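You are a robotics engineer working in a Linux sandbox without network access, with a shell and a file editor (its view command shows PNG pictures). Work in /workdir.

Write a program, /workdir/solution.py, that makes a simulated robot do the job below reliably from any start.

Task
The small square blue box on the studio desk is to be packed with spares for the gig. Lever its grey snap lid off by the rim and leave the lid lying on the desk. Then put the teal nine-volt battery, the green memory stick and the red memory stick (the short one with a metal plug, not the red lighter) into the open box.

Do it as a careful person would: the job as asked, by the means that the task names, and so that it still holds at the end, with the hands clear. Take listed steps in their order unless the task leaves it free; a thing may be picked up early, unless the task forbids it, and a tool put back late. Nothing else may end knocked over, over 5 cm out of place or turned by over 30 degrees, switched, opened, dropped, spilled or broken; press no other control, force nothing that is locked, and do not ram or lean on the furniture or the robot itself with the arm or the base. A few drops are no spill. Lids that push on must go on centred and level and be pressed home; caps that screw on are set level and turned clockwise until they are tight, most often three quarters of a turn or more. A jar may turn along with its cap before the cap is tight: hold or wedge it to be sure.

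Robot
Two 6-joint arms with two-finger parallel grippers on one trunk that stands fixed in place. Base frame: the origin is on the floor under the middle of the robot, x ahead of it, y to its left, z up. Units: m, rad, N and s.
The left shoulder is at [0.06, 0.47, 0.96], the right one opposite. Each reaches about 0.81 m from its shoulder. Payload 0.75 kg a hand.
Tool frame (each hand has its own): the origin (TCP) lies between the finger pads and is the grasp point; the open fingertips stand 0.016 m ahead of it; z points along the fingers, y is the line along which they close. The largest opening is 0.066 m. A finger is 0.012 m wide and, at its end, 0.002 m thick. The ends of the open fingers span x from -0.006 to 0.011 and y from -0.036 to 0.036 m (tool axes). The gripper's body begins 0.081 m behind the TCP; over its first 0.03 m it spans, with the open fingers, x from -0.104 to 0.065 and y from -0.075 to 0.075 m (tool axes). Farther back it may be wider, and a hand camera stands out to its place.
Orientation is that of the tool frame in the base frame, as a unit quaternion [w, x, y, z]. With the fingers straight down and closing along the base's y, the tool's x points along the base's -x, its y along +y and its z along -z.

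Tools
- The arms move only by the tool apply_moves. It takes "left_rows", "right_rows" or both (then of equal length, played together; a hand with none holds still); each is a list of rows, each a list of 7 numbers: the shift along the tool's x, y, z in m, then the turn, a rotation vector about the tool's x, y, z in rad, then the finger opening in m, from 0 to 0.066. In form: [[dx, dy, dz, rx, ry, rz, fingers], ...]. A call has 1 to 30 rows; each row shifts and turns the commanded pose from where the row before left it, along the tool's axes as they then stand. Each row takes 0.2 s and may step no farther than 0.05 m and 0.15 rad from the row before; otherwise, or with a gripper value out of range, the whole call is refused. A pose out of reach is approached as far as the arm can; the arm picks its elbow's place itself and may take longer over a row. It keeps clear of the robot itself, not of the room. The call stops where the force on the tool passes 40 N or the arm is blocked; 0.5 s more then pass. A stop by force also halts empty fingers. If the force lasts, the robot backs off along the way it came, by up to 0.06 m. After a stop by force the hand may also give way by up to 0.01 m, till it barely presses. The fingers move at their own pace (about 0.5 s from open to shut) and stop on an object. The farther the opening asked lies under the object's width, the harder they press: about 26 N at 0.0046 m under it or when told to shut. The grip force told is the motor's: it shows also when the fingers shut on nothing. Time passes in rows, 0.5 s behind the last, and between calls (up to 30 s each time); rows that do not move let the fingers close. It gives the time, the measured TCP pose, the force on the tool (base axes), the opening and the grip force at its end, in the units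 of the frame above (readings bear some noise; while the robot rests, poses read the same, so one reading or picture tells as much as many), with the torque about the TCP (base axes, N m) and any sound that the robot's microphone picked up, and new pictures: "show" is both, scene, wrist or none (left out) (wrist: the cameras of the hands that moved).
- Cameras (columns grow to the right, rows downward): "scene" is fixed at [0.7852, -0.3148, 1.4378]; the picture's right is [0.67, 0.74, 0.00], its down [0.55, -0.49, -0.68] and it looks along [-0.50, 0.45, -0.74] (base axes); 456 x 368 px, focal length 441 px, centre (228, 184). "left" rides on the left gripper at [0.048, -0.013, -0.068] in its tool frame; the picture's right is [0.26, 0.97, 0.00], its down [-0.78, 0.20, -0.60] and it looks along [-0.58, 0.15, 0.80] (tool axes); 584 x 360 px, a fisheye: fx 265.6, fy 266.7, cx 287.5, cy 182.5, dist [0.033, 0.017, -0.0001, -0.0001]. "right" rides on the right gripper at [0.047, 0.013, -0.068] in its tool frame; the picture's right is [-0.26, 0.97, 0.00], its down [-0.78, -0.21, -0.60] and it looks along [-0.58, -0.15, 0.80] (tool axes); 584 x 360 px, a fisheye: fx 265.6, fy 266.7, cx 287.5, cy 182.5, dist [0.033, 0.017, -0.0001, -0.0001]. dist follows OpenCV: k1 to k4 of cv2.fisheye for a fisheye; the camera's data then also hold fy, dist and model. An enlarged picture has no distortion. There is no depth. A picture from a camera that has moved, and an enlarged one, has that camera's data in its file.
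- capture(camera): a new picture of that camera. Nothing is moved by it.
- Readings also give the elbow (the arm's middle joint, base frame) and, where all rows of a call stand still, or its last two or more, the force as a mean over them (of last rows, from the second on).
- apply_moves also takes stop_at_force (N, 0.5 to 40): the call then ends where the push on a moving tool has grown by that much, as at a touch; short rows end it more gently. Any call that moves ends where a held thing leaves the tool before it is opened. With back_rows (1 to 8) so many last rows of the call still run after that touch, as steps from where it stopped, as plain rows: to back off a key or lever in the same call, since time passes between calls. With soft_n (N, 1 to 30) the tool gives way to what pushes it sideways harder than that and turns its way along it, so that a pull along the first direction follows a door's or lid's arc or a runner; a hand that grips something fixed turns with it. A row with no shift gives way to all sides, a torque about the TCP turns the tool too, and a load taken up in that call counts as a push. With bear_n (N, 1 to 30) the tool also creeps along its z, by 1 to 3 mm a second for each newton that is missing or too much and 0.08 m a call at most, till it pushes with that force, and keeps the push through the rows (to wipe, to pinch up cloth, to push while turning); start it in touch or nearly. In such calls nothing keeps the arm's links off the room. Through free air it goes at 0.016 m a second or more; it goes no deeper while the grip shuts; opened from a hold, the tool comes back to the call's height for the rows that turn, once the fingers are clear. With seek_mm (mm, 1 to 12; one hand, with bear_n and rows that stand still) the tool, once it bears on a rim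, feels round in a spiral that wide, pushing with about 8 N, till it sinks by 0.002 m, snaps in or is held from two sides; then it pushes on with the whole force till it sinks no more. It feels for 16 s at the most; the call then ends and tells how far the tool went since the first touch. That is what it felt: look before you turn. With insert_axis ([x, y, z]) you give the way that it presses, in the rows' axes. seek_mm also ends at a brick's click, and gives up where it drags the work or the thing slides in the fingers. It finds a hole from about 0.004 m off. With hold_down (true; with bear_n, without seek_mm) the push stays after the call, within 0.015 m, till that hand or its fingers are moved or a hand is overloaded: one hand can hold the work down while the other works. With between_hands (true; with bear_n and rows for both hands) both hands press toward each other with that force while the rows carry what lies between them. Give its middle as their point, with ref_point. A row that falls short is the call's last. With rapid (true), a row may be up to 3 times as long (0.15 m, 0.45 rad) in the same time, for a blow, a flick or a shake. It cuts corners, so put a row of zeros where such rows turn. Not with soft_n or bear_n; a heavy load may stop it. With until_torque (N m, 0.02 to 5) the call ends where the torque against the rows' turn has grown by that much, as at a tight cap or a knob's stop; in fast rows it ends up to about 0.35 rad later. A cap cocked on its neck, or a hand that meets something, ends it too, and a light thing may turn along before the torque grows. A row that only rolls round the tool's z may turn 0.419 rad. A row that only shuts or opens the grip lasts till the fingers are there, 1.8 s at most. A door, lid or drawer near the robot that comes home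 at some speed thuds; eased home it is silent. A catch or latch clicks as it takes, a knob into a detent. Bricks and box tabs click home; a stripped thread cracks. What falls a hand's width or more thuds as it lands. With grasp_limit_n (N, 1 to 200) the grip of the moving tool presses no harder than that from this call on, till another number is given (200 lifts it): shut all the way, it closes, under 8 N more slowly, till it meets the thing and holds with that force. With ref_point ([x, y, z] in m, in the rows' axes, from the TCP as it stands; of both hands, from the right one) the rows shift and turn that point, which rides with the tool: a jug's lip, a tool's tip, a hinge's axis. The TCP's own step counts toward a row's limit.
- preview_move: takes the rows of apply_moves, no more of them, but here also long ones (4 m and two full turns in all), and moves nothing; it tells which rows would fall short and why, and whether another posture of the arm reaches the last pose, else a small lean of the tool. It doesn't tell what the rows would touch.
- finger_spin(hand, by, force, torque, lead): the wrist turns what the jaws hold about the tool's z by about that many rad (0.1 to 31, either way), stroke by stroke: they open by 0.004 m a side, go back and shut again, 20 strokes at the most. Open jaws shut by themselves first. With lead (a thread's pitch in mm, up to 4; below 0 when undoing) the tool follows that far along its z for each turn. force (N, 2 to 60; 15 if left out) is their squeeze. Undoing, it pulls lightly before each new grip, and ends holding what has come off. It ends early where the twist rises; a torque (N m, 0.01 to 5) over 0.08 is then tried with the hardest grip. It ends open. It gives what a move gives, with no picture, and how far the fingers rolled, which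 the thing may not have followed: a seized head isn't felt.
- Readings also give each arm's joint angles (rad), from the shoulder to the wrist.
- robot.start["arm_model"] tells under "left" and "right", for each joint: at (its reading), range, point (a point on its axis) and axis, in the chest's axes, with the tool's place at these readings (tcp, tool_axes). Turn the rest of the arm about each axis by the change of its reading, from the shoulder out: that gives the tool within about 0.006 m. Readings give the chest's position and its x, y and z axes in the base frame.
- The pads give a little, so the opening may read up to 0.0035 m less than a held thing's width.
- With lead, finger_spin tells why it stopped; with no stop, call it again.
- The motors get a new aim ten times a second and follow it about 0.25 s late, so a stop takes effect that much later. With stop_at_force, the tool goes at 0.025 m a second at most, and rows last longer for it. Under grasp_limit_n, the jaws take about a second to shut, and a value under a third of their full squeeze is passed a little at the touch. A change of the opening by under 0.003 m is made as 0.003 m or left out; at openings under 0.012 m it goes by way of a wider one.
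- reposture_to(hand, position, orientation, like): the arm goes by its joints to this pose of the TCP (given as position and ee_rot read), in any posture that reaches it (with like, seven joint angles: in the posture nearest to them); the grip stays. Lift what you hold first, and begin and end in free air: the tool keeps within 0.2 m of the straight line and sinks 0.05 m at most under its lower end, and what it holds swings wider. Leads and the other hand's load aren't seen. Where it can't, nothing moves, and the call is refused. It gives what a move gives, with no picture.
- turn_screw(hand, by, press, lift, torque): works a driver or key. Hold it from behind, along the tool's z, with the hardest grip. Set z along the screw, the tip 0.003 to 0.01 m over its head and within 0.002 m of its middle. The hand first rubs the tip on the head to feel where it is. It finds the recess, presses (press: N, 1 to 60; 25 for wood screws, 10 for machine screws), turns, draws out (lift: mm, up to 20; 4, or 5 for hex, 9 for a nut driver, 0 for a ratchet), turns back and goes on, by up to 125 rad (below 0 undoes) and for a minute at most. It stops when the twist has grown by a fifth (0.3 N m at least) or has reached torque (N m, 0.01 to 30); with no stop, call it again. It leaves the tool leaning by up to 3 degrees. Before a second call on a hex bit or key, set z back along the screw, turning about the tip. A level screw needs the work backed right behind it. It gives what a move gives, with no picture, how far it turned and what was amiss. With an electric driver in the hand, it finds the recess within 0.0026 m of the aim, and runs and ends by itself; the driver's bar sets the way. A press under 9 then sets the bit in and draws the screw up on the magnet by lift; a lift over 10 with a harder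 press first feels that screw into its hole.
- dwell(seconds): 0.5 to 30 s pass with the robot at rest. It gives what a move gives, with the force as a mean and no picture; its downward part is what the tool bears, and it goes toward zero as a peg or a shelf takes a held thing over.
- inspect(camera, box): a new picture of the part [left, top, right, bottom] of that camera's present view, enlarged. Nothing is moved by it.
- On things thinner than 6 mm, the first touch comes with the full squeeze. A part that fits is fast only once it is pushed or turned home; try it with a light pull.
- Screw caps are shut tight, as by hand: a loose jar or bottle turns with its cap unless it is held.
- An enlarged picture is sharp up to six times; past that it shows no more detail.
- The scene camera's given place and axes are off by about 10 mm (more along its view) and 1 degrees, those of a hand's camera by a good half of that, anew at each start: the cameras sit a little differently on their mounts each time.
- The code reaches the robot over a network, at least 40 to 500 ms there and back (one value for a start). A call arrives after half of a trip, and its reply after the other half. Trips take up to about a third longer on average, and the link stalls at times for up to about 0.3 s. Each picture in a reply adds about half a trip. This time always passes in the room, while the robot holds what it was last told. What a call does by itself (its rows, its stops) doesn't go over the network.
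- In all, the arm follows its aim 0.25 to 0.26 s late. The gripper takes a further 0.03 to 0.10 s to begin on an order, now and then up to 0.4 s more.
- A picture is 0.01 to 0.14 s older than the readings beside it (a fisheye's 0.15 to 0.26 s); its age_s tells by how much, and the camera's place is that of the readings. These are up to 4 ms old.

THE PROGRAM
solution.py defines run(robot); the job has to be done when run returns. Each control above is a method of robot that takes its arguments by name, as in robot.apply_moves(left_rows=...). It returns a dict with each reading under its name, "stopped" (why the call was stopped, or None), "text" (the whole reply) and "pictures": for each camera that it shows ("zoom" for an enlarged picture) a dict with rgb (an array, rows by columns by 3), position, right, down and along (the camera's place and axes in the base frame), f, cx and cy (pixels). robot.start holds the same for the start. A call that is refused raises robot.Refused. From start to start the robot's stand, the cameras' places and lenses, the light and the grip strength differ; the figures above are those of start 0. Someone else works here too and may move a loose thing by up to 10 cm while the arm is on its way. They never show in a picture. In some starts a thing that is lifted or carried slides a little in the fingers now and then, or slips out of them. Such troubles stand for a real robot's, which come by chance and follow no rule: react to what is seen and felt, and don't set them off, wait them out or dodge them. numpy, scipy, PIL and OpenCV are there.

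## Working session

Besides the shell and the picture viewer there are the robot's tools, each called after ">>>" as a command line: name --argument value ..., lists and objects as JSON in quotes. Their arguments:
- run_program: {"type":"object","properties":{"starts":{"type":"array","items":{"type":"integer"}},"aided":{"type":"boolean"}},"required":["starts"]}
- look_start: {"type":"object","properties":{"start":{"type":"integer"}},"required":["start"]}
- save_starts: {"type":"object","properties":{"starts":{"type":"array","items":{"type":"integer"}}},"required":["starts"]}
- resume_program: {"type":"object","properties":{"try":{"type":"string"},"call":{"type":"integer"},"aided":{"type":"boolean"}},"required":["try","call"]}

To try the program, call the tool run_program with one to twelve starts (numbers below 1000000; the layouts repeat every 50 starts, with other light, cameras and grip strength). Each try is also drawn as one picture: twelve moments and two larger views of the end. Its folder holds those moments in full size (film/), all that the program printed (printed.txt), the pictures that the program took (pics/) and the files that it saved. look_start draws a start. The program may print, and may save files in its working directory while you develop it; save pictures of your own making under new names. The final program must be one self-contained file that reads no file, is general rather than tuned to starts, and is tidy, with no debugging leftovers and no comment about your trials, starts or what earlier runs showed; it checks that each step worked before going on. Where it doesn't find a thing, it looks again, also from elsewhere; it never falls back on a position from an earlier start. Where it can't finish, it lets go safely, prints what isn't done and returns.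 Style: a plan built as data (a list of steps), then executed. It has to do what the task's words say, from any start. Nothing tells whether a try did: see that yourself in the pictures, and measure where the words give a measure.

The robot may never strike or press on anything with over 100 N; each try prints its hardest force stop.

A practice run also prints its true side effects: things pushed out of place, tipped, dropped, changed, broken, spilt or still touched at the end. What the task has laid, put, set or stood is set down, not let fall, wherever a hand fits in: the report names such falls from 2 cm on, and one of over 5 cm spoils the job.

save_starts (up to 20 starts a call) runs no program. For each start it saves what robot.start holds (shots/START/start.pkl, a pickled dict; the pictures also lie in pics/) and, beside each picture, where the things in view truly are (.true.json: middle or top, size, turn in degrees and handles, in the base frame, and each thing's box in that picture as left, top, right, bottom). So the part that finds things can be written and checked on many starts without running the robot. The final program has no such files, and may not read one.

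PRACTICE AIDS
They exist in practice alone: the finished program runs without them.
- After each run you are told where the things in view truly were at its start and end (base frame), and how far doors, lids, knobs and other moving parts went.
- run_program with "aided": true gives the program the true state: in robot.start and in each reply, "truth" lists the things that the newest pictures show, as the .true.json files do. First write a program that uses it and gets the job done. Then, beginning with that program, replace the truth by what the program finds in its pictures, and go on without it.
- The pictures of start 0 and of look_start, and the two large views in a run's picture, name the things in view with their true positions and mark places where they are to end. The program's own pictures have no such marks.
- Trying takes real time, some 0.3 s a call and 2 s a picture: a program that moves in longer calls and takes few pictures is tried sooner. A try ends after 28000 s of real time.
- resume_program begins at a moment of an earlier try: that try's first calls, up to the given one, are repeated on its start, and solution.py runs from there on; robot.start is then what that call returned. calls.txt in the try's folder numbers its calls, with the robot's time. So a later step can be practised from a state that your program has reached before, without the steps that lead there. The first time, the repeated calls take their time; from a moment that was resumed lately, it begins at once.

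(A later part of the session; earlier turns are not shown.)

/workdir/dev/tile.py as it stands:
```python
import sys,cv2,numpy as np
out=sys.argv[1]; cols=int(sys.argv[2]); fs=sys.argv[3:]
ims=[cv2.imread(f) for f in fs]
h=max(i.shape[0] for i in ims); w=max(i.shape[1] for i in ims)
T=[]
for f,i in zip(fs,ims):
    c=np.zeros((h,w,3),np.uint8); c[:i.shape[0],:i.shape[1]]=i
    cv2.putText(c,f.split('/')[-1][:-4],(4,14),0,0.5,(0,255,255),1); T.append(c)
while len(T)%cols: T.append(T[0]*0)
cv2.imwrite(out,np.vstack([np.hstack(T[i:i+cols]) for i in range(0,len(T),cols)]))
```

View /workdir/viz/t.png

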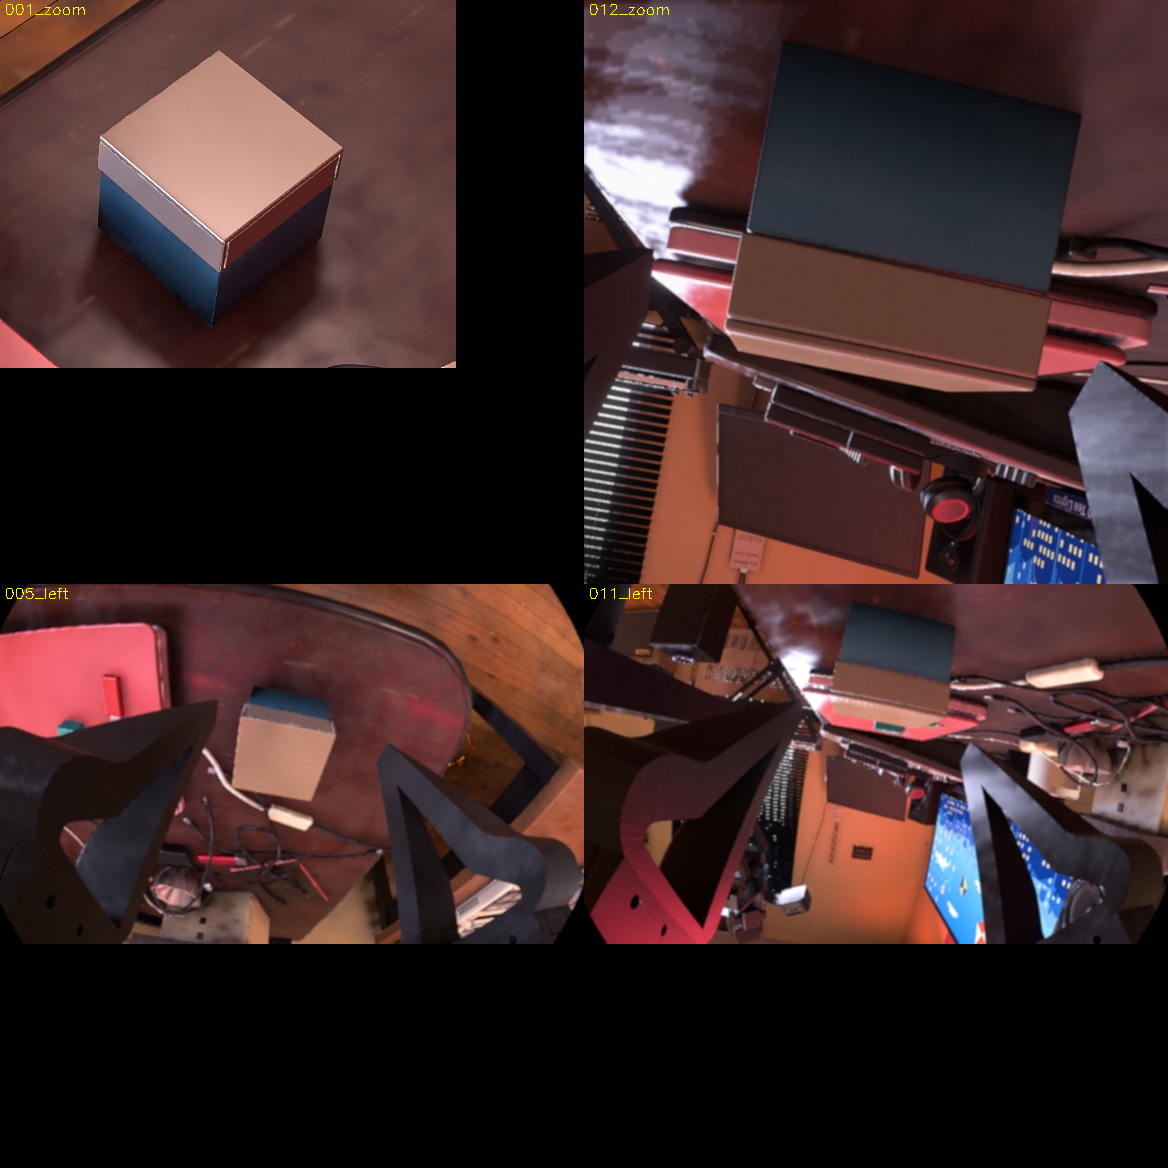

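```bash
cd /workdir; cat > dev/cam.py <<'E'
import numpy as np, json, cv2, pickle
from scipy.spatial.transform import Rotation as Rot
def R_of(q): return Rot.from_quat([q[1],q[2],q[3],q[0]]).as_matrix()
def load(path):
    d=json.load(open(path[:-4]+'.json')); d['rgb']=cv2.imread(path)[:,:,::-1].copy(); return d
def camR(d):
    M=np.array([d['right'],d['down'],d['along']],float).T
    U,_,V=np.linalg.svd(M); return U@V
def proj_c(d,X):
    X=np.atleast_2d(X); f=d['f']; fy=d.get('fy',f)
    if d.get('model')=='fisheye':
        r=np.hypot(X[:,0],X[:,1])+1e-12; t=np.arctan2(r,X[:,2]); k=d['dist']
        td=t*(1+k[0]*t**2+k[1]*t**4+k[2]*t**6+k[3]*t**8)
        return np.c_[d['cx']+f*td*X[:,0]/r,d['cy']+fy*td*X[:,1]/r]
    if 'dist' in d: print('other dist',d['dist'],d.get('model'))
    return np.c_[d['cx']+f*X[:,0]/X[:,2],d['cy']+fy*X[:,1]/X[:,2]]
def proj(d,P): return proj_c(d,(np.atleast_2d(P)-np.array(d['position']))@camR(d))
def box_edges(c,size,yaw):
    R=Rot.from_euler('z',yaw,degrees=True).as_matrix(); s=np.array(size)/2
    V=np.array([[a,b,e] for a in(-1,1) for b in(-1,1) for e in(-1,1)])*s@R.T+c
    return [(V[i],V[j]) for i in range(8) for j in range(i) if bin(i^j).count('1')==1]
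def draw(d,things,scale=2):
    im=cv2.resize(d['rgb'][:,:,::-1],None,fx=scale,fy=scale,interpolation=cv2.INTER_CUBIC)
    for t in things:
        if 'size' not in t or t['name'] not in('ear plug box','ear plug box lid','nine volt battery','memory stick'): continue
        for a,b in box_edges(np.array(t['centre']),t['size'],t['yaw']):
            uv=(proj(d,np.linspace(a,b,8))+0.5)*scale-0.5
            cv2.polylines(im,[np.round(uv*8).astype(np.int32)],False,(0,255,0),1,cv2.LINE_AA,3)
    return im
E
python3 - <<'E'
import sys; sys.path.insert(0,'dev')
from cam import *
np.set_printoptions(precision=4,suppress=True,linewidth=200)
for s in range(40):
    d=pickle.load(open(f'shots/{s}/start.pkl','rb'))
    o=[]
    for h in('left','right'):
        p=d['pictures'][h]; R=R_of(d[h+'_ee_rot'])
        o.append(f"{R.T@(p['position']-d[h+'_position'])} {R.T@p['along']} f{p['f']} {p['rgb'].shape[:2]} {p.get('model')}")
    p=d['pictures']['scene']
    print(s,*o,p['f'],p.get('model'),p['rgb'].shape[:2],p['position'])
T=json.load(open('shots/0/pics/000_scene.true.json'))['things']
ims=[draw(load('runs/005_start0/pics/'+n),T,1.5) for n in('005_left.png','011_left.png','000_left.png','000_right.png')]
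cv2.imwrite('viz/t.png',np.vstack([np.hstack(ims[:2]),np.hstack(ims[2:])]))
E
```

```text
0 [ 0.0472 -0.0132 -0.0677] [-0.576   0.1549  0.8026] f265.6 (360, 584) fisheye [ 0.047   0.0123 -0.0676] [-0.5771 -0.1519  0.8024] f265.6 (360, 584) fisheye 440.7 None (368, 456) [ 0.7852 -0.3148  1.4378]
1 [ 0.0471 -0.0133 -0.068 ] [-0.5764  0.1529  0.8028] f265.6 (360, 584) fisheye [ 0.0471  0.012  -0.0681] [-0.5765 -0.1523  0.8027] f265.6 (360, 584) fisheye 505.5 None (368, 456) [0.9464 0.2838 1.3581]
2 [ 0.0474 -0.0123 -0.0675] [-0.5768  0.1537  0.8022] f265.6 (360, 584) fisheye [ 0.0473  0.0131 -0.0678] [-0.5756 -0.1537  0.8031] f265.6 (360, 584) fisheye 451.8 None (368, 456) [ 0.7719 -0.0825  1.4666]
3 [ 0.0422 -0.0103 -0.0609] [-0.5745  0.1536  0.804 ] f265.6 (360, 584) fisheye [ 0.045   0.0127 -0.0651] [-0.5767 -0.1527  0.8026] f265.6 (360, 584) fisheye 505.5 None (368, 456) [0.7818 0.4696 1.3975]
4 [ 0.0478 -0.0132 -0.0679] [-0.5764  0.1531  0.8027] f265.6 (360, 584) fisheye [ 0.0478  0.0121 -0.0679] [-0.5765 -0.1521  0.8028] f265.6 (360, 584) fisheye 434.8 None (368, 456) [ 0.7531 -0.3682  1.4186]
5 [ 0.0474 -0.0134 -0.0679] [-0.5753  0.1565  0.8028] f265.6 (360, 584) fisheye [ 0.0484  0.0121 -0.0676] [-0.576  -0.1525  0.8031] f265.6 (360, 584) fisheye 505.5 None (368, 456) [0.7821 0.4719 1.2778]
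6 [ 0.047  -0.013  -0.0675] [-0.5772  0.1524  0.8021] f265.6 (360, 584) fisheye [ 0.047   0.0118 -0.0678] [-0.5766 -0.1536  0.8025] f265.6 (360, 584) fisheye 464.0 None (368, 456) [ 0.8694 -0.0268  1.4786]
7 [ 0.0478 -0.0133 -0.0681] [-0.5766  0.1506  0.803 ] f265.6 (360, 584) fisheye [ 0.0479  0.0122 -0.0678] [-0.5761 -0.1543  0.8027] f265.6 (360, 584) fisheye 505.5 None (368, 456) [0.9081 0.192  1.4238]
8 [ 0.0477 -0.0119 -0.068 ] [-0.5744  0.1518  0.8044] f265.6 (360, 584) fisheye [ 0.0478  0.013  -0.068 ] [-0.5754 -0.1518  0.8036] f265.6 (360, 584) fisheye 505.5 None (368, 456) [0.8564 0.6034 1.6482]
9 [ 0.0475 -0.0121 -0.0677] [-0.5762  0.1527  0.8029] f265.6 (360, 584) fisheye [ 0.0474  0.0136 -0.0677] [-0.5781 -0.1538  0.8013] f265.6 (360, 584) fisheye 505.5 None (368, 456) [0.8813 0.2481 1.3715]
10 [ 0.0466 -0.0125 -0.0679] [-0.5772  0.1533  0.8021] f265.6 (360, 584) fisheye [ 0.0468  0.0125 -0.068 ] [-0.5772 -0.1523  0.8024] f265.6 (360, 584) fisheye 483.3 None (368, 456) [ 0.4043 -0.6152  1.3261]
11 [ 0.0477 -0.0121 -0.0678] [-0.5769  0.1519  0.8026] f265.6 (360, 584) fisheye [ 0.0477  0.0134 -0.068 ] [-0.5769 -0.1544  0.8021] f265.6 (360, 584) fisheye 445.1 None (368, 456) [ 0.8018 -0.1526  1.4655]
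12 [ 0.048  -0.013  -0.0678] [-0.577   0.1518  0.8024] f265.6 (360, 584) fisheye [ 0.0481  0.0124 -0.0678] [-0.5769 -0.1539  0.8022] f265.6 (360, 584) fisheye 442.7 None (368, 456) [ 0.873  -0.1782  1.4372]
13 [ 0.0474 -0.013  -0.0681] [-0.5774  0.154   0.8017] f265.6 (360, 584) fisheye [ 0.0478  0.0122 -0.0679] [-0.5775 -0.1532  0.8019] f265.6 (360, 584) fisheye 505.5 None (368, 456) [0.9791 0.2719 1.2998]
14 [ 0.0483 -0.013  -0.0678] [-0.5777  0.153   0.8018] f265.6 (360, 584) fisheye [ 0.0484  0.0124 -0.0678] [-0.5758 -0.1536  0.803 ] f265.6 (360, 584) fisheye 482.1 None (368, 456) [0.8588 0.0112 1.3868]
15 [ 0.0471 -0.012  -0.0674] [-0.5772  0.1542  0.8018] f265.6 (360, 584) fisheye [ 0.0473  0.0133 -0.068 ] [-0.5772 -0.1537  0.802 ] f265.6 (360, 584) fisheye 496.4 None (368, 456) [0.8878 0.1199 1.4031]
16 [ 0.0469 -0.0133 -0.0677] [-0.5774  0.1521  0.8022] f265.6 (360, 584) fisheye [ 0.0469  0.0117 -0.0678] [-0.5763 -0.1536  0.8026] f265.6 (360, 584) fisheye 505.5 None (368, 456) [0.6748 0.3656 1.4318]
17 [ 0.0483 -0.0127 -0.0679] [-0.5788  0.1536  0.8008] f265.6 (360, 584) fisheye [ 0.0483  0.0128 -0.0677] [-0.5779 -0.1525  0.8017] f265.6 (360, 584) fisheye 505.5 None (368, 456) [0.7506 0.3848 1.4009]
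18 [ 0.0472 -0.0134 -0.0675] [-0.5769  0.1518  0.8027] f265.6 (360, 584) fisheye [ 0.0476  0.0118 -0.0678] [-0.5782 -0.1537  0.8012] f265.6 (360, 584) fisheye 505.5 None (368, 456) [0.9193 0.2069 1.3972]
19 [ 0.0477 -0.0133 -0.068 ] [-0.5775  0.1532  0.8018] f265.6 (360, 584) fisheye [ 0.0479  0.0119 -0.0677] [-0.5767 -0.1512  0.8029] f265.6 (360, 584) fisheye 453.6 None (368, 456) [ 0.8885 -0.0063  1.4509]
20 [ 0.0483 -0.0129 -0.0677] [-0.5767  0.1521  0.8026] f265.6 (360, 584) fisheye [ 0.0483  0.0131 -0.0678] [-0.5762 -0.1547  0.8026] f265.6 (360, 584) fisheye 505.5 None (368, 456) [0.7767 0.3817 1.3266]
21 [ 0.0478 -0.0123 -0.0678] [-0.5753  0.1528  0.8037] f265.6 (360, 584) fisheye [ 0.0477  0.0134 -0.0679] [-0.5767 -0.1533  0.8024] f265.6 (360, 584) fisheye 505.5 None (368, 456) [0.9318 0.2971 1.2768]
22 [ 0.0472 -0.0131 -0.0675] [-0.5777  0.1541  0.8016] f265.6 (360, 584) fisheye [ 0.0472  0.0123 -0.068 ] [-0.5762 -0.1528  0.803 ] f265.6 (360, 584) fisheye 505.5 None (368, 456) [ 0.2959 -0.6272  1.3028]
23 [ 0.0491 -0.0135 -0.0662] [-0.5755  0.1543  0.8031] f265.6 (360, 584) fisheye [ 0.0472  0.012  -0.0674] [-0.5776 -0.1525  0.8019] f265.6 (360, 584) fisheye 485.7 None (368, 456) [0.5795 0.5821 1.3005]
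24 [ 0.0467 -0.013  -0.0678] [-0.5755  0.1538  0.8032] f265.6 (360, 584) fisheye [ 0.0472  0.0121 -0.0677] [-0.576  -0.1534  0.8029] f265.6 (360, 584) fisheye 505.5 None (368, 456) [0.2816 0.8688 1.5458]
25 [ 0.0475 -0.012  -0.0676] [-0.5771  0.151   0.8025] f265.6 (360, 584) fisheye [ 0.0478  0.0132 -0.0679] [-0.5789 -0.1528  0.8009] f265.6 (360, 584) fisheye 505.5 None (368, 456) [ 0.9967 -0.4055  1.684 ]
26 [ 0.0476 -0.0133 -0.0677] [-0.5774  0.1532  0.802 ] f265.6 (360, 584) fisheye [ 0.0475  0.0118 -0.0677] [-0.5765 -0.154   0.8024] f265.6 (360, 584) fisheye 440.1 None (368, 456) [ 0.6819 -0.3057  1.4463]
27 [ 0.047  -0.0129 -0.0675] [-0.5757  0.1539  0.8031] f265.6 (360, 584) fisheye [ 0.0477  0.0122 -0.0671] [-0.5765 -0.1527  0.8027] f265.6 (360, 584) fisheye 505.5 None (368, 456) [0.8009 0.1936 1.4736]
28 [ 0.0472 -0.0132 -0.068 ] [-0.5766  0.1541  0.8024] f265.6 (360, 584) fisheye [ 0.0454  0.0113 -0.065 ] [-0.5756 -0.1516  0.8034] f265.6 (360, 584) fisheye 505.5 None (368, 456) [ 0.2393 -0.5564  1.3894]
29 [ 0.0476 -0.0133 -0.0683] [-0.5753  0.1522  0.8036] f265.6 (360, 584) fisheye [ 0.0478  0.0119 -0.0678] [-0.5761 -0.1528  0.8029] f265.6 (360, 584) fisheye 450.5 None (368, 456) [ 0.8069 -0.3048  1.3821]
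30 [ 0.0483 -0.0125 -0.0679] [-0.5781  0.1521  0.8016] f265.6 (360, 584) fisheye [ 0.0483  0.0128 -0.0678] [-0.5784 -0.1537  0.8012] f265.6 (360, 584) fisheye 470.0 None (368, 456) [0.8746 0.0427 1.4701]
31 [ 0.0484 -0.0124 -0.0678] [-0.5777  0.1539  0.8016] f265.6 (360, 584) fisheye [ 0.048   0.0128 -0.0677] [-0.5767 -0.1521  0.8026] f265.6 (360, 584) fisheye 505.5 None (368, 456) [0.0012 0.3537 1.4731]
32 [ 0.0477 -0.0124 -0.0675] [-0.5761  0.1526  0.803 ] f265.6 (360, 584) fisheye [ 0.0481  0.0135 -0.0676] [-0.5775 -0.1539  0.8017] f265.6 (360, 584) fisheye 505.5 None (368, 456) [0.7714 0.3858 1.4106]
33 [ 0.048  -0.0123 -0.0678] [-0.5781  0.1531  0.8014] f265.6 (360, 584) fisheye [ 0.0477  0.0132 -0.0678] [-0.5782 -0.1536  0.8013] f265.6 (360, 584) fisheye 455.3 None (368, 456) [ 0.7998 -0.4388  1.3129]
34 [ 0.0479 -0.0129 -0.0677] [-0.5776  0.1534  0.8018] f265.6 (360, 584) fisheye [ 0.0481  0.0133 -0.0676] [-0.5777 -0.1533  0.8018] f265.6 (360, 584) fisheye 450.0 None (368, 456) [ 0.8316 -0.2471  1.395 ]
35 [ 0.0477 -0.0128 -0.0679] [-0.5755  0.1541  0.8031] f265.6 (360, 584) fisheye [ 0.0485  0.0126 -0.0677] [-0.5779 -0.1513  0.8019] f265.6 (360, 584) fisheye 505.5 None (368, 456) [0.8175 0.1985 1.399 ]
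36 [ 0.048  -0.0119 -0.0681] [-0.5758  0.1529  0.8031] f265.6 (360, 584) fisheye [ 0.0478  0.0134 -0.0675] [-0.5773 -0.152   0.8023] f265.6 (360, 584) fisheye 505.5 None (368, 456) [ 0.8615 -0.5356  1.6458]
37 [ 0.0481 -0.0132 -0.0674] [-0.5756  0.1552  0.8029] f265.6 (360, 584) fisheye [ 0.0484  0.0126 -0.0676] [-0.5762 -0.1513  0.8031] f265.6 (360, 584) fisheye 439.3 None (368, 456) [ 0.7366 -0.4269  1.3881]
38 [ 0.0473 -0.0126 -0.0679] [-0.5776  0.1541  0.8017] f265.6 (360, 584) fisheye [ 0.0469  0.0127 -0.0677] [-0.5758 -0.1521  0.8034] f265.6 (360, 584) fisheye 455.5 None (368, 456) [ 0.8491 -0.0784  1.4423]
39 [ 0.0471 -0.0124 -0.0679] [-0.577   0.1529  0.8023] f265.6 (360, 584) fisheye [ 0.0469  0.0125 -0.0679] [-0.5763 -0.1535  0.8026] f265.6 (360, 584) fisheye 438.7 None (368, 456) [ 0.6491 -0.3256  1.4558]
```

View /workdir/viz/t.png

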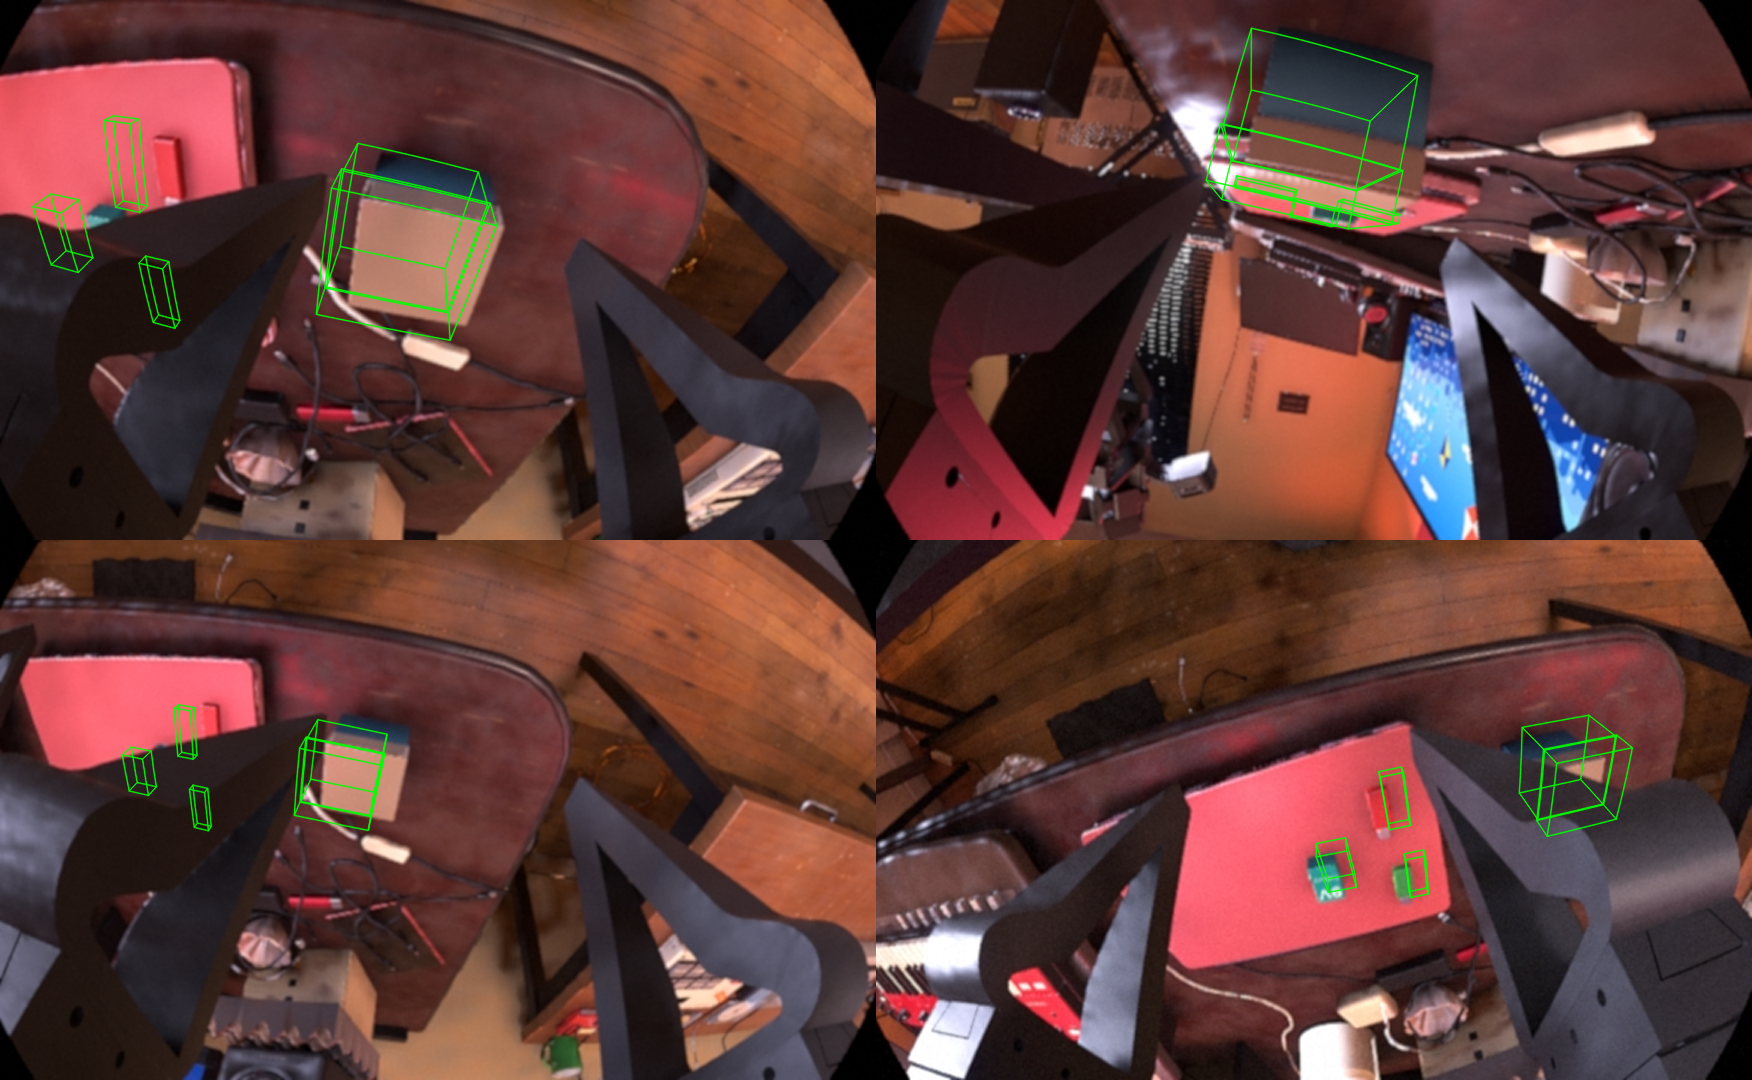

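```bash
cd /workdir; cat > dev/lab.py <<'E'
import numpy as np
from scipy.spatial.transform import Rotation as Rot
np.set_printoptions(precision=4,suppress=True,linewidth=200)
def R_of(q): return Rot.from_quat([q[1],q[2],q[3],q[0]]).as_matrix()
DOWN=np.array([[-1.,0,0],[0,1,0],[0,0,-1]])
def rv(v): return Rot.from_rotvec(v).as_matrix()
def Rz(d): return rv([0,0,np.radians(d)])
def frame(z,y):
    z=np.array(z,float); z/=np.linalg.norm(z); y=np.array(y,float); y-=z*(y@z); y/=np.linalg.norm(y)
    return np.c_[np.cross(y,z),y,z]
def aim(az,pitch,roll=0):
    """fingers point toward azimuth az, pitch below the horizon; roll 0: jaws level, camera below/behind"""
    return Rz(az)@rv([0,-np.radians(90-pitch),0])@DOWN@Rz(roll)
class Lab:
    def __init__(s,robot,cmd=None):
        s.r=robot; s.last=robot.start
        s.p={};s.R={};s.g={}
        for h in('left','right'): s.sync(h); s.g[h]=min(0.066,max(0,s.last[h+'_gripper_width']))
        if cmd:
            for h,(p,R,g) in cmd.items(): s.p[h]=np.array(p);s.R[h]=np.array(R);s.g[h]=g
        s.n=0
    def sync(s,h): s.p[h]=np.array(s.last[h+'_position']); s.R[h]=R_of(s.last[h+'_ee_rot'])
    def truth(s,name):
        return [t for t in s.last.get('truth',[]) if t['name']==name]
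    def go(s,tag='',step=0.04,turn=0.13,n=1,hold=0,show='none',**kw):
        goals={h:kw.pop(h) for h in('left','right') if h in kw}
        G={}
        for h,g in goals.items():
            p=np.array(g['p'],float) if 'p' in g else s.p[h]+np.array(g.get('d',[0,0,0.]))
            R=g.get('R',s.R[h]); G[h]=(p,R,g.get('g',s.g[h]))
            n=int(max(n,np.ceil(np.linalg.norm(p-s.p[h])/step),np.ceil(Rot.from_matrix(s.R[h].T@R).magnitude()/turn)))
        rows={}
        for h,(p,R1,g) in G.items():
            w=Rot.from_matrix(s.R[h].T@R1).as_rotvec()/n; R=s.R[h].copy(); L=[]
            for i in range(n):
                L.append([float(x) for x in list(R.T@((p-s.p[h])/n))+list(w)+[g]]); R=R@rv(w)
            rows[h+'_rows']=L+[[0,0,0,0,0,0,g]]*hold
            s.p[h],s.R[h],s.g[h]=p,R1,g
        N=n+hold
        for i in range(0,N,30):
            a={k:v[i:i+30] for k,v in rows.items()}
            if show!='none' and i+30>=N: a['show']=show
            s.last=r=s.r.apply_moves(**a,**kw); s.n+=1
            if r['stopped']: break
        s.report(tag,list(G))
        if r['stopped']:
            for h in G: s.sync(h)
        return r
    def report(s,tag,hs):
        r=s.last
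        print(f"[{s.n}] {tag} t={r['time']}",'STOP '+str(r['stopped']) if r['stopped'] else '',[l for l in r['text'].split('\n') if not any(l.startswith(k) for k in('left','right','chest','time'))] or '')
        for h in hs:
            e=Rot.from_matrix(R_of(r[h+'_ee_rot'])@s.R[h].T).as_rotvec(degrees=True)
            print(f"    {h[0]} p={np.array(r[h+'_position'])} lag={np.round(1000*(np.array(r[h+'_position'])-s.p[h]),1)} rot={np.round(e,1)} F={r[h+'_ft_force']} w={r[h+'_gripper_width']} ff={r[h+'_finger_force']}")
        if r.get('pictures'):
            print('    '+' | '.join(f"{t['name'][9:]} {t['centre']} yaw {t['yaw']} tilt {t['tilt']}" for t in r.get('truth',[]) if t['name'].startswith('ear')))
    def zoom(s,cam,box):
        s.n+=1; return s.r.inspect(camera=cam,box=box)
    def cap(s,cam):
        s.n+=1; return s.r.capture(camera=cam)
E
cat > solution.py <<'E'
import sys; sys.path.insert(0,'/workdir/dev')
from lab import *
def run(robot):
    L=Lab(robot)
    b=np.array(L.truth('ear plug box')[0]['centre']); b[2]=0.75
    u=np.array([-1,1,0])/2**.5
    R=aim(-45,90)
    p=b+u*(0.051-0.018)+[0,0,0.12]
    L.go('over',left=dict(p=p,R=R),hold=2,show='both')
    L.go('down',left=dict(d=[0,0,-0.06]),step=0.01,hold=2,show='both')
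    L.go('close',left=dict(g=0.0),hold=3,show='both',grasp_limit_n=10)
    L.zoom('scene',[230,165,340,275])
    L.go('lift',left=dict(d=[0,0,0.025]),step=0.005,hold=2,show='both')
    L.zoom('scene',[230,165,340,275])
    L.go('lower',left=dict(d=[0,0,-0.025]),step=0.005,hold=2,show='both')
E
```

```text
(no output)
```

>>> run_program --starts '[0]' --aided true

```text
start 0: the program ran to its end; ended at 13 s after 7 calls; force stops 0; side effects: pick tub lid is still touched; picture: runs/006_start0/film.png
truly, at the start (base frame, m): ear plug box middle [0.49, 0.08, 0.771], turned -90.0 degrees; nine volt battery middle [0.53, -0.14, 0.792], turned -90.0 degrees; memory stick middle [0.476, -0.08, 0.787], turned -90.0 degrees; memory stick middle [0.566, -0.07, 0.787], turned -90.0 degrees; ear plug box lid middle [0.49, 0.08, 0.803], turned -90.0 degrees; laptop lid middle [0.526, -0.191, 0.78], turned to -0.0 degrees (shut 0.0, open 103.0); laptop middle [0.533, -0.191, 0.761], turned -86.0 degrees; white adapter lead middle [0.565, 0.027, 0.759]; usb plug middle [0.566, 0.02, 0.754], turned 80.0 degrees; jack plug middle [0.622, 0.006, 0.754], turned 13.0 degrees; video adapter middle [0.62, 0.115, 0.755], turned 76.0 degrees; usb plug middle [0.674, -0.019, 0.754], turned 38.0 degrees; loose usb cable middle [0.66, 0.131, 0.755]; kick fader middle [0.464, -0.498, 0.815], slid to -0.0 (shut 0.0, open 0.08)
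truly, at the end (base frame, m): ear plug box middle [0.499, 0.072, 0.771], turned -70.0 degrees; nine volt battery middle [0.53, -0.14, 0.792], turned -90.0 degrees; memory stick middle [0.476, -0.08, 0.787], turned -90.0 degrees; memory stick middle [0.566, -0.07, 0.787], turned -90.0 degrees; ear plug box lid middle [0.499, 0.073, 0.803], turned -70.0 degrees; white adapter lead middle [0.565, 0.027, 0.759]; usb plug middle [0.566, 0.02, 0.754], turned 80.0 degrees; video adapter middle [0.62, 0.115, 0.755], turned 76.0 degrees; jack plug middle [0.622, 0.006, 0.754], turned 13.0 degrees; loose usb cable middle [0.66, 0.131, 0.755]; usb plug middle [0.674, -0.019, 0.754], turned 38.0 degrees; usb plug middle [0.677, 0.265, 0.754], turned -62.0 degrees; laptop lid middle [0.526, -0.191, 0.78], turned to -0.0 degrees (shut 0.0, open 103.0); loose audio cable middle [0.752, 0.108, 0.763]; loose usb cable middle [0.753, 0.081, 0.758]; lighter middle [0.749, 0.032, 0.757], turned -164.0 degrees
truly, parts that move: laptop lid turns from 0 (shut) to 103 (open) degrees: -0 at the start, -0 to -0 on the way, -0 at the end; kick fader slides from 0 (shut) to 80 (open) mm: -0 at the start, -0 to -0 on the way, -0 at the end
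[1] over t=2.4  
    l p=[0.4639 0.1051 0.8721] lag=[-2.8  1.8  2.1] rot=[0.1 0.2 0.1] F=[-20.0, 15.9, -0.9] w=0.066 ff=0.1
    box [0.49, 0.08, 0.771] yaw -90.0 tilt 0 | box lid [0.49, 0.08, 0.803] yaw -90.0 tilt 0
[2] down t=4.8  
    l p=[0.4708 0.1002 0.8282] lag=[ 4.1 -3.1 18.2] rot=[-1.  -1.3  0.2] F=[2.4, -2.3, 13.4] w=0.066 ff=0.1
    box [0.492, 0.078, 0.771] yaw -90.0 tilt 0 | box lid [0.492, 0.078, 0.803] yaw -90.0 tilt 0
[3] close t=7.7  
    l p=[0.4745 0.1031 0.8282] lag=[ 7.8 -0.2 18.2] rot=[-0.9 -1.8 -0.1] F=[-4.7, 7.4, 11.1] w=0.0468 ff=8.4
    box [0.493, 0.075, 0.771] yaw -86.0 tilt 0 | box lid [0.493, 0.075, 0.803] yaw -86.0 tilt 0
[5] lift t=10.5 STOP stopped in row 6 (left hand): the held thing left the tool; the commanded pose is now the measured one ['stopped in row 6 (left hand): the held thing left the tool; the commanded pose is now the measured one']
    l p=[0.4664 0.1039 0.8314] lag=[-0.3  0.6 -3.6] rot=[ 0.1  0.3 -0. ] F=[-8.8, 6.9, -0.2] w=0.0186 ff=0.2
    box [0.495, 0.077, 0.771] yaw -70.0 tilt 0 | box lid [0.495, 0.077, 0.803] yaw -70.0 tilt 0
[7] lower t=13.2  
    l p=[0.4722 0.0991 0.8299] lag=[ 5.8 -4.8 23.5] rot=[-1.6 -1.7  0. ] F=[-0.5, 0.4, 16.7] w=0.0 ff=20.3
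    box [0.499, 0.073, 0.771] yaw -70.0 tilt 0 | box lid [0.499, 0.073, 0.803] yaw -70.0 tilt 0
```

```bash
cd /workdir/runs/006_start0/pics; ls; python3 /workdir/dev/tile.py /workdir/viz/t.png 3 001_left.png 002_left.png 003_left.png 004_zoom.png 005_left.png 006_zoom.png
```

```text
000_left.json
000_left.png
000_right.json
000_right.png
000_scene.json
000_scene.png
001_left.json
001_left.png
001_scene.json
001_scene.png
002_left.json
002_left.png
002_scene.json
002_scene.png
003_left.json
003_left.png
003_scene.json
003_scene.png
004_zoom.json
004_zoom.png
005_left.json
005_left.png
005_scene.json
005_scene.png
006_zoom.json
006_zoom.png
007_left.json
007_left.png
007_scene.json
007_scene.png
```

View /workdir/viz/t.png

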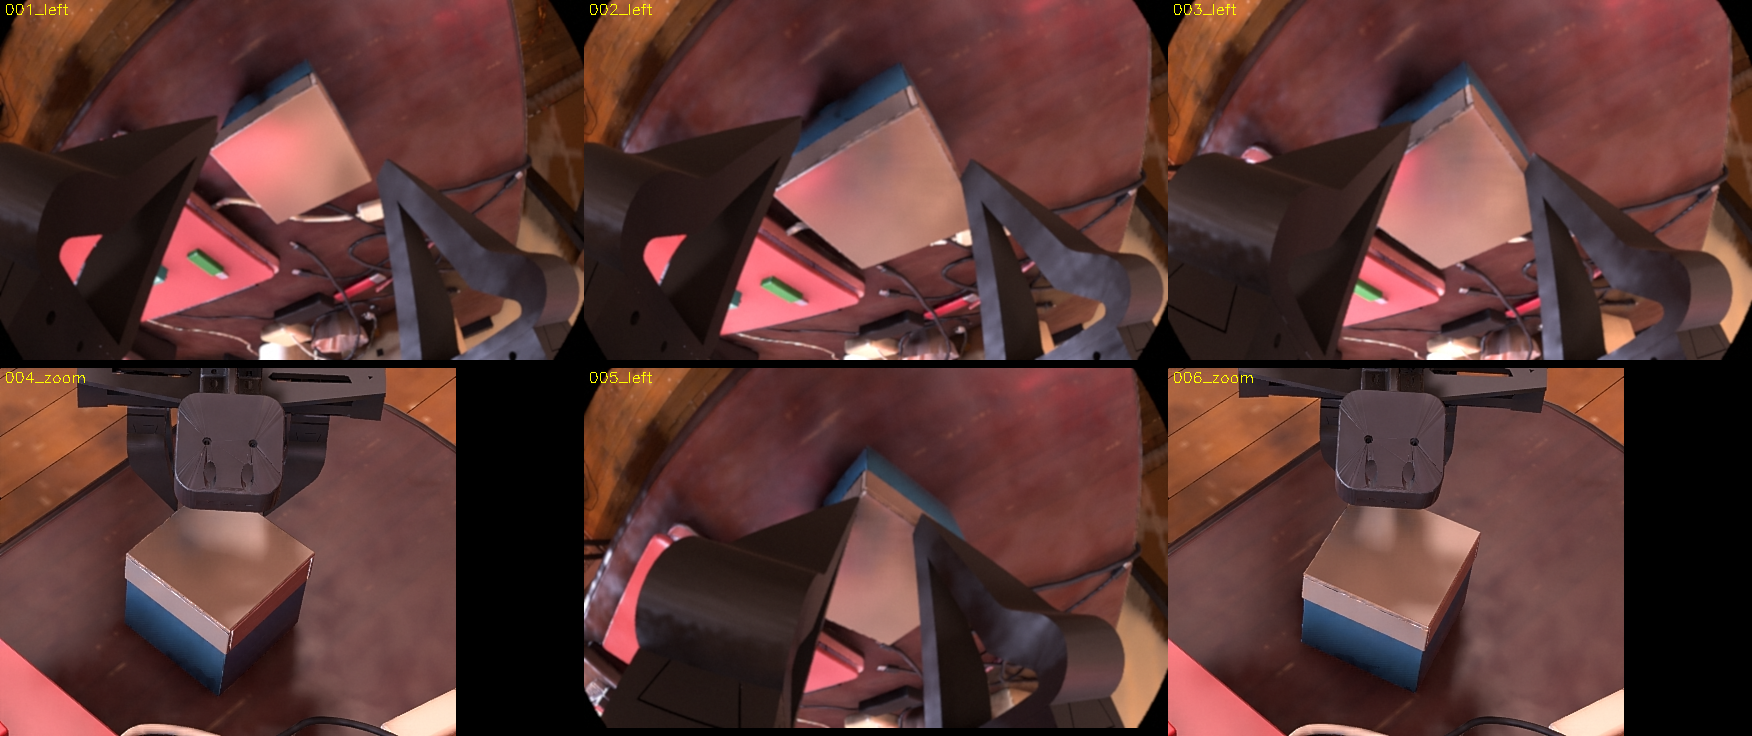

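```bash
cd /workdir; cat > solution.py <<'E'
import sys; sys.path.insert(0,'/workdir/dev')
from lab import *
def run(robot):
    L=Lab(robot)
    b=np.array(L.truth('ear plug box')[0]['centre']); b[2]=0.75
    L.go('over',left=dict(p=b+[-0.04,0.03,0.22],R=DOWN),right=dict(p=b+[-0.01,-0.25,0.16],R=DOWN),hold=2,show='both')
    for g in(0.066,0.045,0.025,0.0):
        L.go('g',left=dict(g=g),right=dict(g=g),hold=4,show='wrist')
        L.zoom('left',[180,60,420,240])
        L.zoom('right',[165,60,405,240])
E
```

```text
(no output)
```

>>> run_program --starts '[0,4]' --aided true

```text
start 0: the program ran to its end; ended at 12 s after 13 calls; force stops 0; side effects: none; picture: runs/007_start0/film.png
truly, at the start (base frame, m): ear plug box middle [0.49, 0.08, 0.771], turned -90.0 degrees; nine volt battery middle [0.53, -0.14, 0.792], turned -90.0 degrees; memory stick middle [0.476, -0.08, 0.787], turned -90.0 degrees; memory stick middle [0.566, -0.07, 0.787], turned -90.0 degrees; ear plug box lid middle [0.49, 0.08, 0.803], turned -90.0 degrees; laptop lid middle [0.526, -0.191, 0.78], turned to -0.0 degrees (shut 0.0, open 103.0); laptop middle [0.533, -0.191, 0.761], turned -86.0 degrees; white adapter lead middle [0.565, 0.027, 0.759]; usb plug middle [0.566, 0.02, 0.754], turned 80.0 degrees; jack plug middle [0.622, 0.006, 0.754], turned 13.0 degrees; video adapter middle [0.62, 0.115, 0.755], turned 76.0 degrees; usb plug middle [0.674, -0.019, 0.754], turned 38.0 degrees; loose usb cable middle [0.66, 0.131, 0.755]; kick fader middle [0.464, -0.498, 0.815], slid to -0.0 (shut 0.0, open 0.08)
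truly, at the end (base frame, m): ear plug box middle [0.49, 0.08, 0.771], turned -90.0 degrees; nine volt battery middle [0.53, -0.14, 0.792], turned -90.0 degrees; memory stick middle [0.476, -0.08, 0.787], turned -90.0 degrees; memory stick middle [0.566, -0.07, 0.787], turned -90.0 degrees; laptop lid middle [0.526, -0.191, 0.78], turned to -0.0 degrees (shut 0.0, open 103.0); laptop middle [0.533, -0.191, 0.761], turned -86.0 degrees; ear plug box lid middle [0.49, 0.08, 0.803], turned -90.0 degrees; white adapter lead middle [0.565, 0.027, 0.759]; usb plug middle [0.566, 0.02, 0.754], turned 80.0 degrees; video adapter middle [0.62, 0.115, 0.755], turned 76.0 degrees; jack plug middle [0.622, 0.006, 0.754], turned 13.0 degrees; usb plug middle [0.674, -0.019, 0.754], turned 38.0 degrees; usb hub lead middle [0.728, -0.226, 0.754]; loose usb cable middle [0.66, 0.131, 0.755]; red keyboard octave down button middle [0.625, -0.471, 0.88], slid to -0.0 (shut 0.0, open 0.002); usb hub middle [0.766, -0.07, 0.76], turned -78.0 degrees
truly, parts that move: laptop lid turns from 0 (shut) to 103 (open) degrees: -0 at the start, -0 to -0 on the way, -0 at the end; kick fader slides from 0 (shut) to 80 (open) mm: -0 at the start, -0 to -0 on the way, -0 at the end; red keyboard octave down button slides from 0 (shut) to 2 (open) mm: -0 at the start, -0 to -0 on the way, -0 at the end
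[1] over t=2.0  
    l p=[0.4494 0.1095 0.9722] lag=[-0.6 -0.5  2.2] rot=[-0.1  0.   0. ] F=[-22.3, 18.4, -8.3] w=0.066 ff=0.1
    r p=[ 0.4761 -0.1703  0.9141] lag=[-3.9 -0.3  4.1] rot=[ 0.   0.  -0.1] F=[-17.3, -11.5, -0.9] w=0.066 ff=0.0
    box [0.49, 0.08, 0.771] yaw -90.0 tilt 0 | box lid [0.49, 0.08, 0.803] yaw -90.0 tilt 0
[2] g t=3.9  
    l p=[0.4498 0.1094 0.9725] lag=[-0.2 -0.6  2.5] rot=[-0.1  0.   0.1] F=[-18.9, 16.3, -7.0] w=0.066 ff=0.0
    r p=[ 0.4766 -0.1701  0.9142] lag=[-3.4 -0.1  4.2] rot=[ 0.   0.  -0.1] F=[-15.6, -9.5, -0.3] w=0.066 ff=0.1
    box [0.49, 0.08, 0.771] yaw -90.0 tilt 0 | box lid [0.49, 0.08, 0.803] yaw -90.0 tilt 0
[5] g t=6.5  
    l p=[0.4501 0.1095 0.9728] lag=[ 0.1 -0.5  2.8] rot=[-0.1  0.   0.1] F=[-16.5, 14.9, -6.4] w=0.045 ff=0.0
    r p=[ 0.4773 -0.169   0.9146] lag=[-2.7  1.   4.6] rot=[ 0.1 -0.1 -0.2] F=[-17.5, -12.1, -2.5] w=0.045 ff=0.2
    box [0.49, 0.08, 0.771] yaw -90.0 tilt 0 | box lid [0.49, 0.08, 0.803] yaw -90.0 tilt 0
[8] g t=9.0  
    l p=[0.4504 0.1095 0.973 ] lag=[ 0.4 -0.5  3. ] rot=[-0.1  0.   0.1] F=[-17.5, 14.6, -5.1] w=0.0251 ff=0.0
    r p=[ 0.4775 -0.1688  0.9146] lag=[-2.5  1.2  4.6] rot=[ 0.2 -0.1 -0.2] F=[-9.8, -6.4, 0.4] w=0.0251 ff=0.0
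    box [0.49, 0.08, 0.771] yaw -90.0 tilt 0 | box lid [0.49, 0.08, 0.803] yaw -90.0 tilt 0
[11] g t=11.6  
    l p=[0.4506 0.1095 0.9733] lag=[ 0.6 -0.5  3.3] rot=[-0.1 -0.1  0.1] F=[-16.1, 15.1, -6.8] w=0.0 ff=20.6
    r p=[ 0.4775 -0.1688  0.9142] lag=[-2.5  1.2  4.2] rot=[ 0.2 -0.1 -0.2] F=[-1.2, 0.3, 3.6] w=0.0 ff=20.1
    box [0.49, 0.08, 0.771] yaw -90.0 tilt 0 | box lid [0.49, 0.08, 0.803] yaw -90.0 tilt 0

start 4: the program ran to its end; ended at 10 s after 13 calls; force stops 0; side effects: none; picture: runs/007_start4/film.png
truly, at the start (base frame, m): ear plug box middle [0.44, 0.03, 0.771], turned -90.0 degrees; nine volt battery middle [0.48, -0.19, 0.792], turned -90.0 degrees; memory stick middle [0.426, -0.13, 0.787], turned -90.0 degrees; memory stick middle [0.516, -0.12, 0.787], turned -90.0 degrees; ear plug box lid middle [0.44, 0.03, 0.803], turned -90.0 degrees; laptop lid middle [0.476, -0.241, 0.78], turned to -0.0 degrees (shut 0.0, open 103.0); laptop middle [0.483, -0.241, 0.761], turned -86.0 degrees; white adapter lead middle [0.515, -0.023, 0.759]; usb plug middle [0.516, -0.03, 0.754], turned 80.0 degrees; video adapter middle [0.57, 0.065, 0.755], turned 76.0 degrees; jack plug middle [0.572, -0.044, 0.754], turned 13.0 degrees; kick fader middle [0.414, -0.548, 0.815], slid to -0.0 (shut 0.0, open 0.08); loose usb cable middle [0.61, 0.081, 0.755]; first f key middle [0.464, -0.574, 0.856], turned to -0.0 degrees (shut 0.0, open 4.0); usb plug middle [0.624, -0.069, 0.754], turned 38.0 degrees; first f sharp key middle [0.484, -0.586, 0.865], turned to -0.0 degrees (shut 0.0, open 6.0)
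truly, at the end (base frame, m): ear plug box middle [0.44, 0.03, 0.771], turned -90.0 degrees; nine volt battery middle [0.48, -0.19, 0.792], turned -90.0 degrees; memory stick middle [0.426, -0.13, 0.787], turned -90.0 degrees; memory stick middle [0.516, -0.12, 0.787], turned -90.0 degrees; laptop lid middle [0.476, -0.241, 0.78], turned to -0.0 degrees (shut 0.0, open 103.0); laptop middle [0.483, -0.241, 0.761], turned -86.0 degrees; ear plug box lid middle [0.44, 0.03, 0.803], turned -90.0 degrees; white adapter lead middle [0.515, -0.023, 0.759]; usb plug middle [0.516, -0.03, 0.754], turned 80.0 degrees; jack plug middle [0.572, -0.044, 0.754], turned 13.0 degrees; video adapter middle [0.57, 0.065, 0.755], turned 76.0 degrees; usb plug middle [0.624, -0.069, 0.754], turned 38.0 degrees; usb hub lead middle [0.678, -0.276, 0.754]; loose usb cable middle [0.61, 0.081, 0.755]; red keyboard octave down button middle [0.575, -0.521, 0.88], slid to -0.0 (shut 0.0, open 0.002); usb hub middle [0.716, -0.12, 0.76], turned -78.0 degrees
truly, parts that move: laptop lid turns from 0 (shut) to 103 (open) degrees: -0 at the start, -0 to -0 on the way, -0 at the end; kick fader slides from 0 (shut) to 80 (open) mm: -0 at the start, -0 to -0 on the way, -0 at the end; first f key turns from 0 (shut) to 4 (open) degrees: -0 at the start, -0 to -0 on the way, -0 at the end; first f sharp key turns from 0 (shut) to 6 (open) degrees: -0 at the start, -0 to -0 on the way, -0 at the end; red keyboard octave down button slides from 0 (shut) to 2 (open) mm: -0 at the start, -0 to -0 on the way, -0 at the end
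[1] over t=1.6  
    l p=[0.398  0.0597 0.9744] lag=[-2.  -0.3  4.4] rot=[-0.3 -0.1 -0.2] F=[-15.5, 18.5, -6.3] w=0.066 ff=0.1
    r p=[ 0.4263 -0.2202  0.913 ] lag=[-3.7 -0.2  3. ] rot=[0.  0.2 0.3] F=[-13.8, -7.7, 0.0] w=0.066 ff=0.0
    box [0.44, 0.03, 0.771] yaw -90.0 tilt 0 | box lid [0.44, 0.03, 0.803] yaw -90.0 tilt 0
[2] g t=3.3  
    l p=[0.3985 0.0595 0.9745] lag=[-1.5 -0.5  4.5] rot=[-0.3 -0.2 -0.2] F=[-14.7, 17.0, -4.8] w=0.066 ff=0.0
    r p=[ 0.4269 -0.2198  0.9131] lag=[-3.1  0.2  3.1] rot=[0.1 0.2 0.3] F=[-11.6, -6.4, -0.2] w=0.066 ff=0.0
    box [0.44, 0.03, 0.771] yaw -90.0 tilt 0 | box lid [0.44, 0.03, 0.803] yaw -90.0 tilt 0
[5] g t=5.5  
    l p=[0.3989 0.0594 0.9746] lag=[-1.1 -0.6  4.6] rot=[-0.3 -0.2 -0.1] F=[-9.0, 9.6, -1.4] w=0.045 ff=0.0
    r p=[ 0.4276 -0.22    0.9134] lag=[-2.4  0.   3.4] rot=[0.  0.1 0.3] F=[-9.0, -6.2, 1.3] w=0.045 ff=0.1
    box [0.44, 0.03, 0.771] yaw -90.0 tilt 0 | box lid [0.44, 0.03, 0.803] yaw -90.0 tilt 0
[8] g t=7.6  
    l p=[0.3993 0.0595 0.9744] lag=[-0.7 -0.5  4.4] rot=[-0.3 -0.3 -0.1] F=[-8.1, 9.8, -2.3] w=0.025 ff=0.0
    r p=[ 0.4279 -0.2196  0.9135] lag=[-2.1  0.4  3.5] rot=[0.2 0.1 0.3] F=[-11.9, -7.6, -0.4] w=0.025 ff=0.1
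    box [0.44, 0.03, 0.771] yaw -90.0 tilt 0 | box lid [0.44, 0.03, 0.803] yaw -90.0 tilt 0
[11] g t=9.7  
    l p=[0.3991 0.059  0.9737] lag=[-0.9 -1.   3.7] rot=[-0.5 -0.2 -0.1] F=[4.0, -5.8, 5.3] w=0.0 ff=17.4
    r p=[ 0.4287 -0.2195  0.9134] lag=[-1.3  0.5  3.4] rot=[ 0.3 -0.1  0.3] F=[-2.3, -1.6, 2.6] w=0.0 ff=16.8
    box [0.44, 0.03, 0.771] yaw -90.0 tilt 0 | box lid [0.44, 0.03, 0.803] yaw -90.0 tilt 0
```

```bash
cd /workdir/runs/007_start0/pics; python3 /workdir/dev/tile.py /workdir/viz/t.png 3 003_zoom.png 006_zoom.png 012_zoom.png 004_zoom.png 010_zoom.png 013_zoom.png 002_right.png 008_right.png 011_right.png; cat 003_zoom.json
```

```text
{"position": [0.4026, 0.0966, 1.0404], "right": [-0.2581, 0.9661, -0.0006], "down": [0.7747, 0.2074, 0.5973], "along": [0.5772, 0.1536, -0.802], "f": 564.9, "cx": 257.2, "cy": 375.3, "age_s": 0.228}[ WARN:0@0.033] global loadsave.cpp:275 findDecoder imread_('012_zoom.png'): can't open/read file: check file path/integrity
[ WARN:0@0.073] global loadsave.cpp:275 findDecoder imread_('008_right.png'): can't open/read file: check file path/integrity
[ WARN:0@0.073] global loadsave.cpp:275 findDecoder imread_('011_right.png'): can't open/read file: check file path/integrity
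Traceback (most recent call last):
  File "/workdir/dev/tile.py", line 4, in <module>
    h=max(i.shape[0] for i in ims); w=max(i.shape[1] for i in ims)
  File "/workdir/dev/tile.py", line 4, in <genexpr>
    h=max(i.shape[0] for i in ims); w=max(i.shape[1] for i in ims)
          ^^^^^^^
AttributeError: 'NoneType' object has no attribute 'shape'
```

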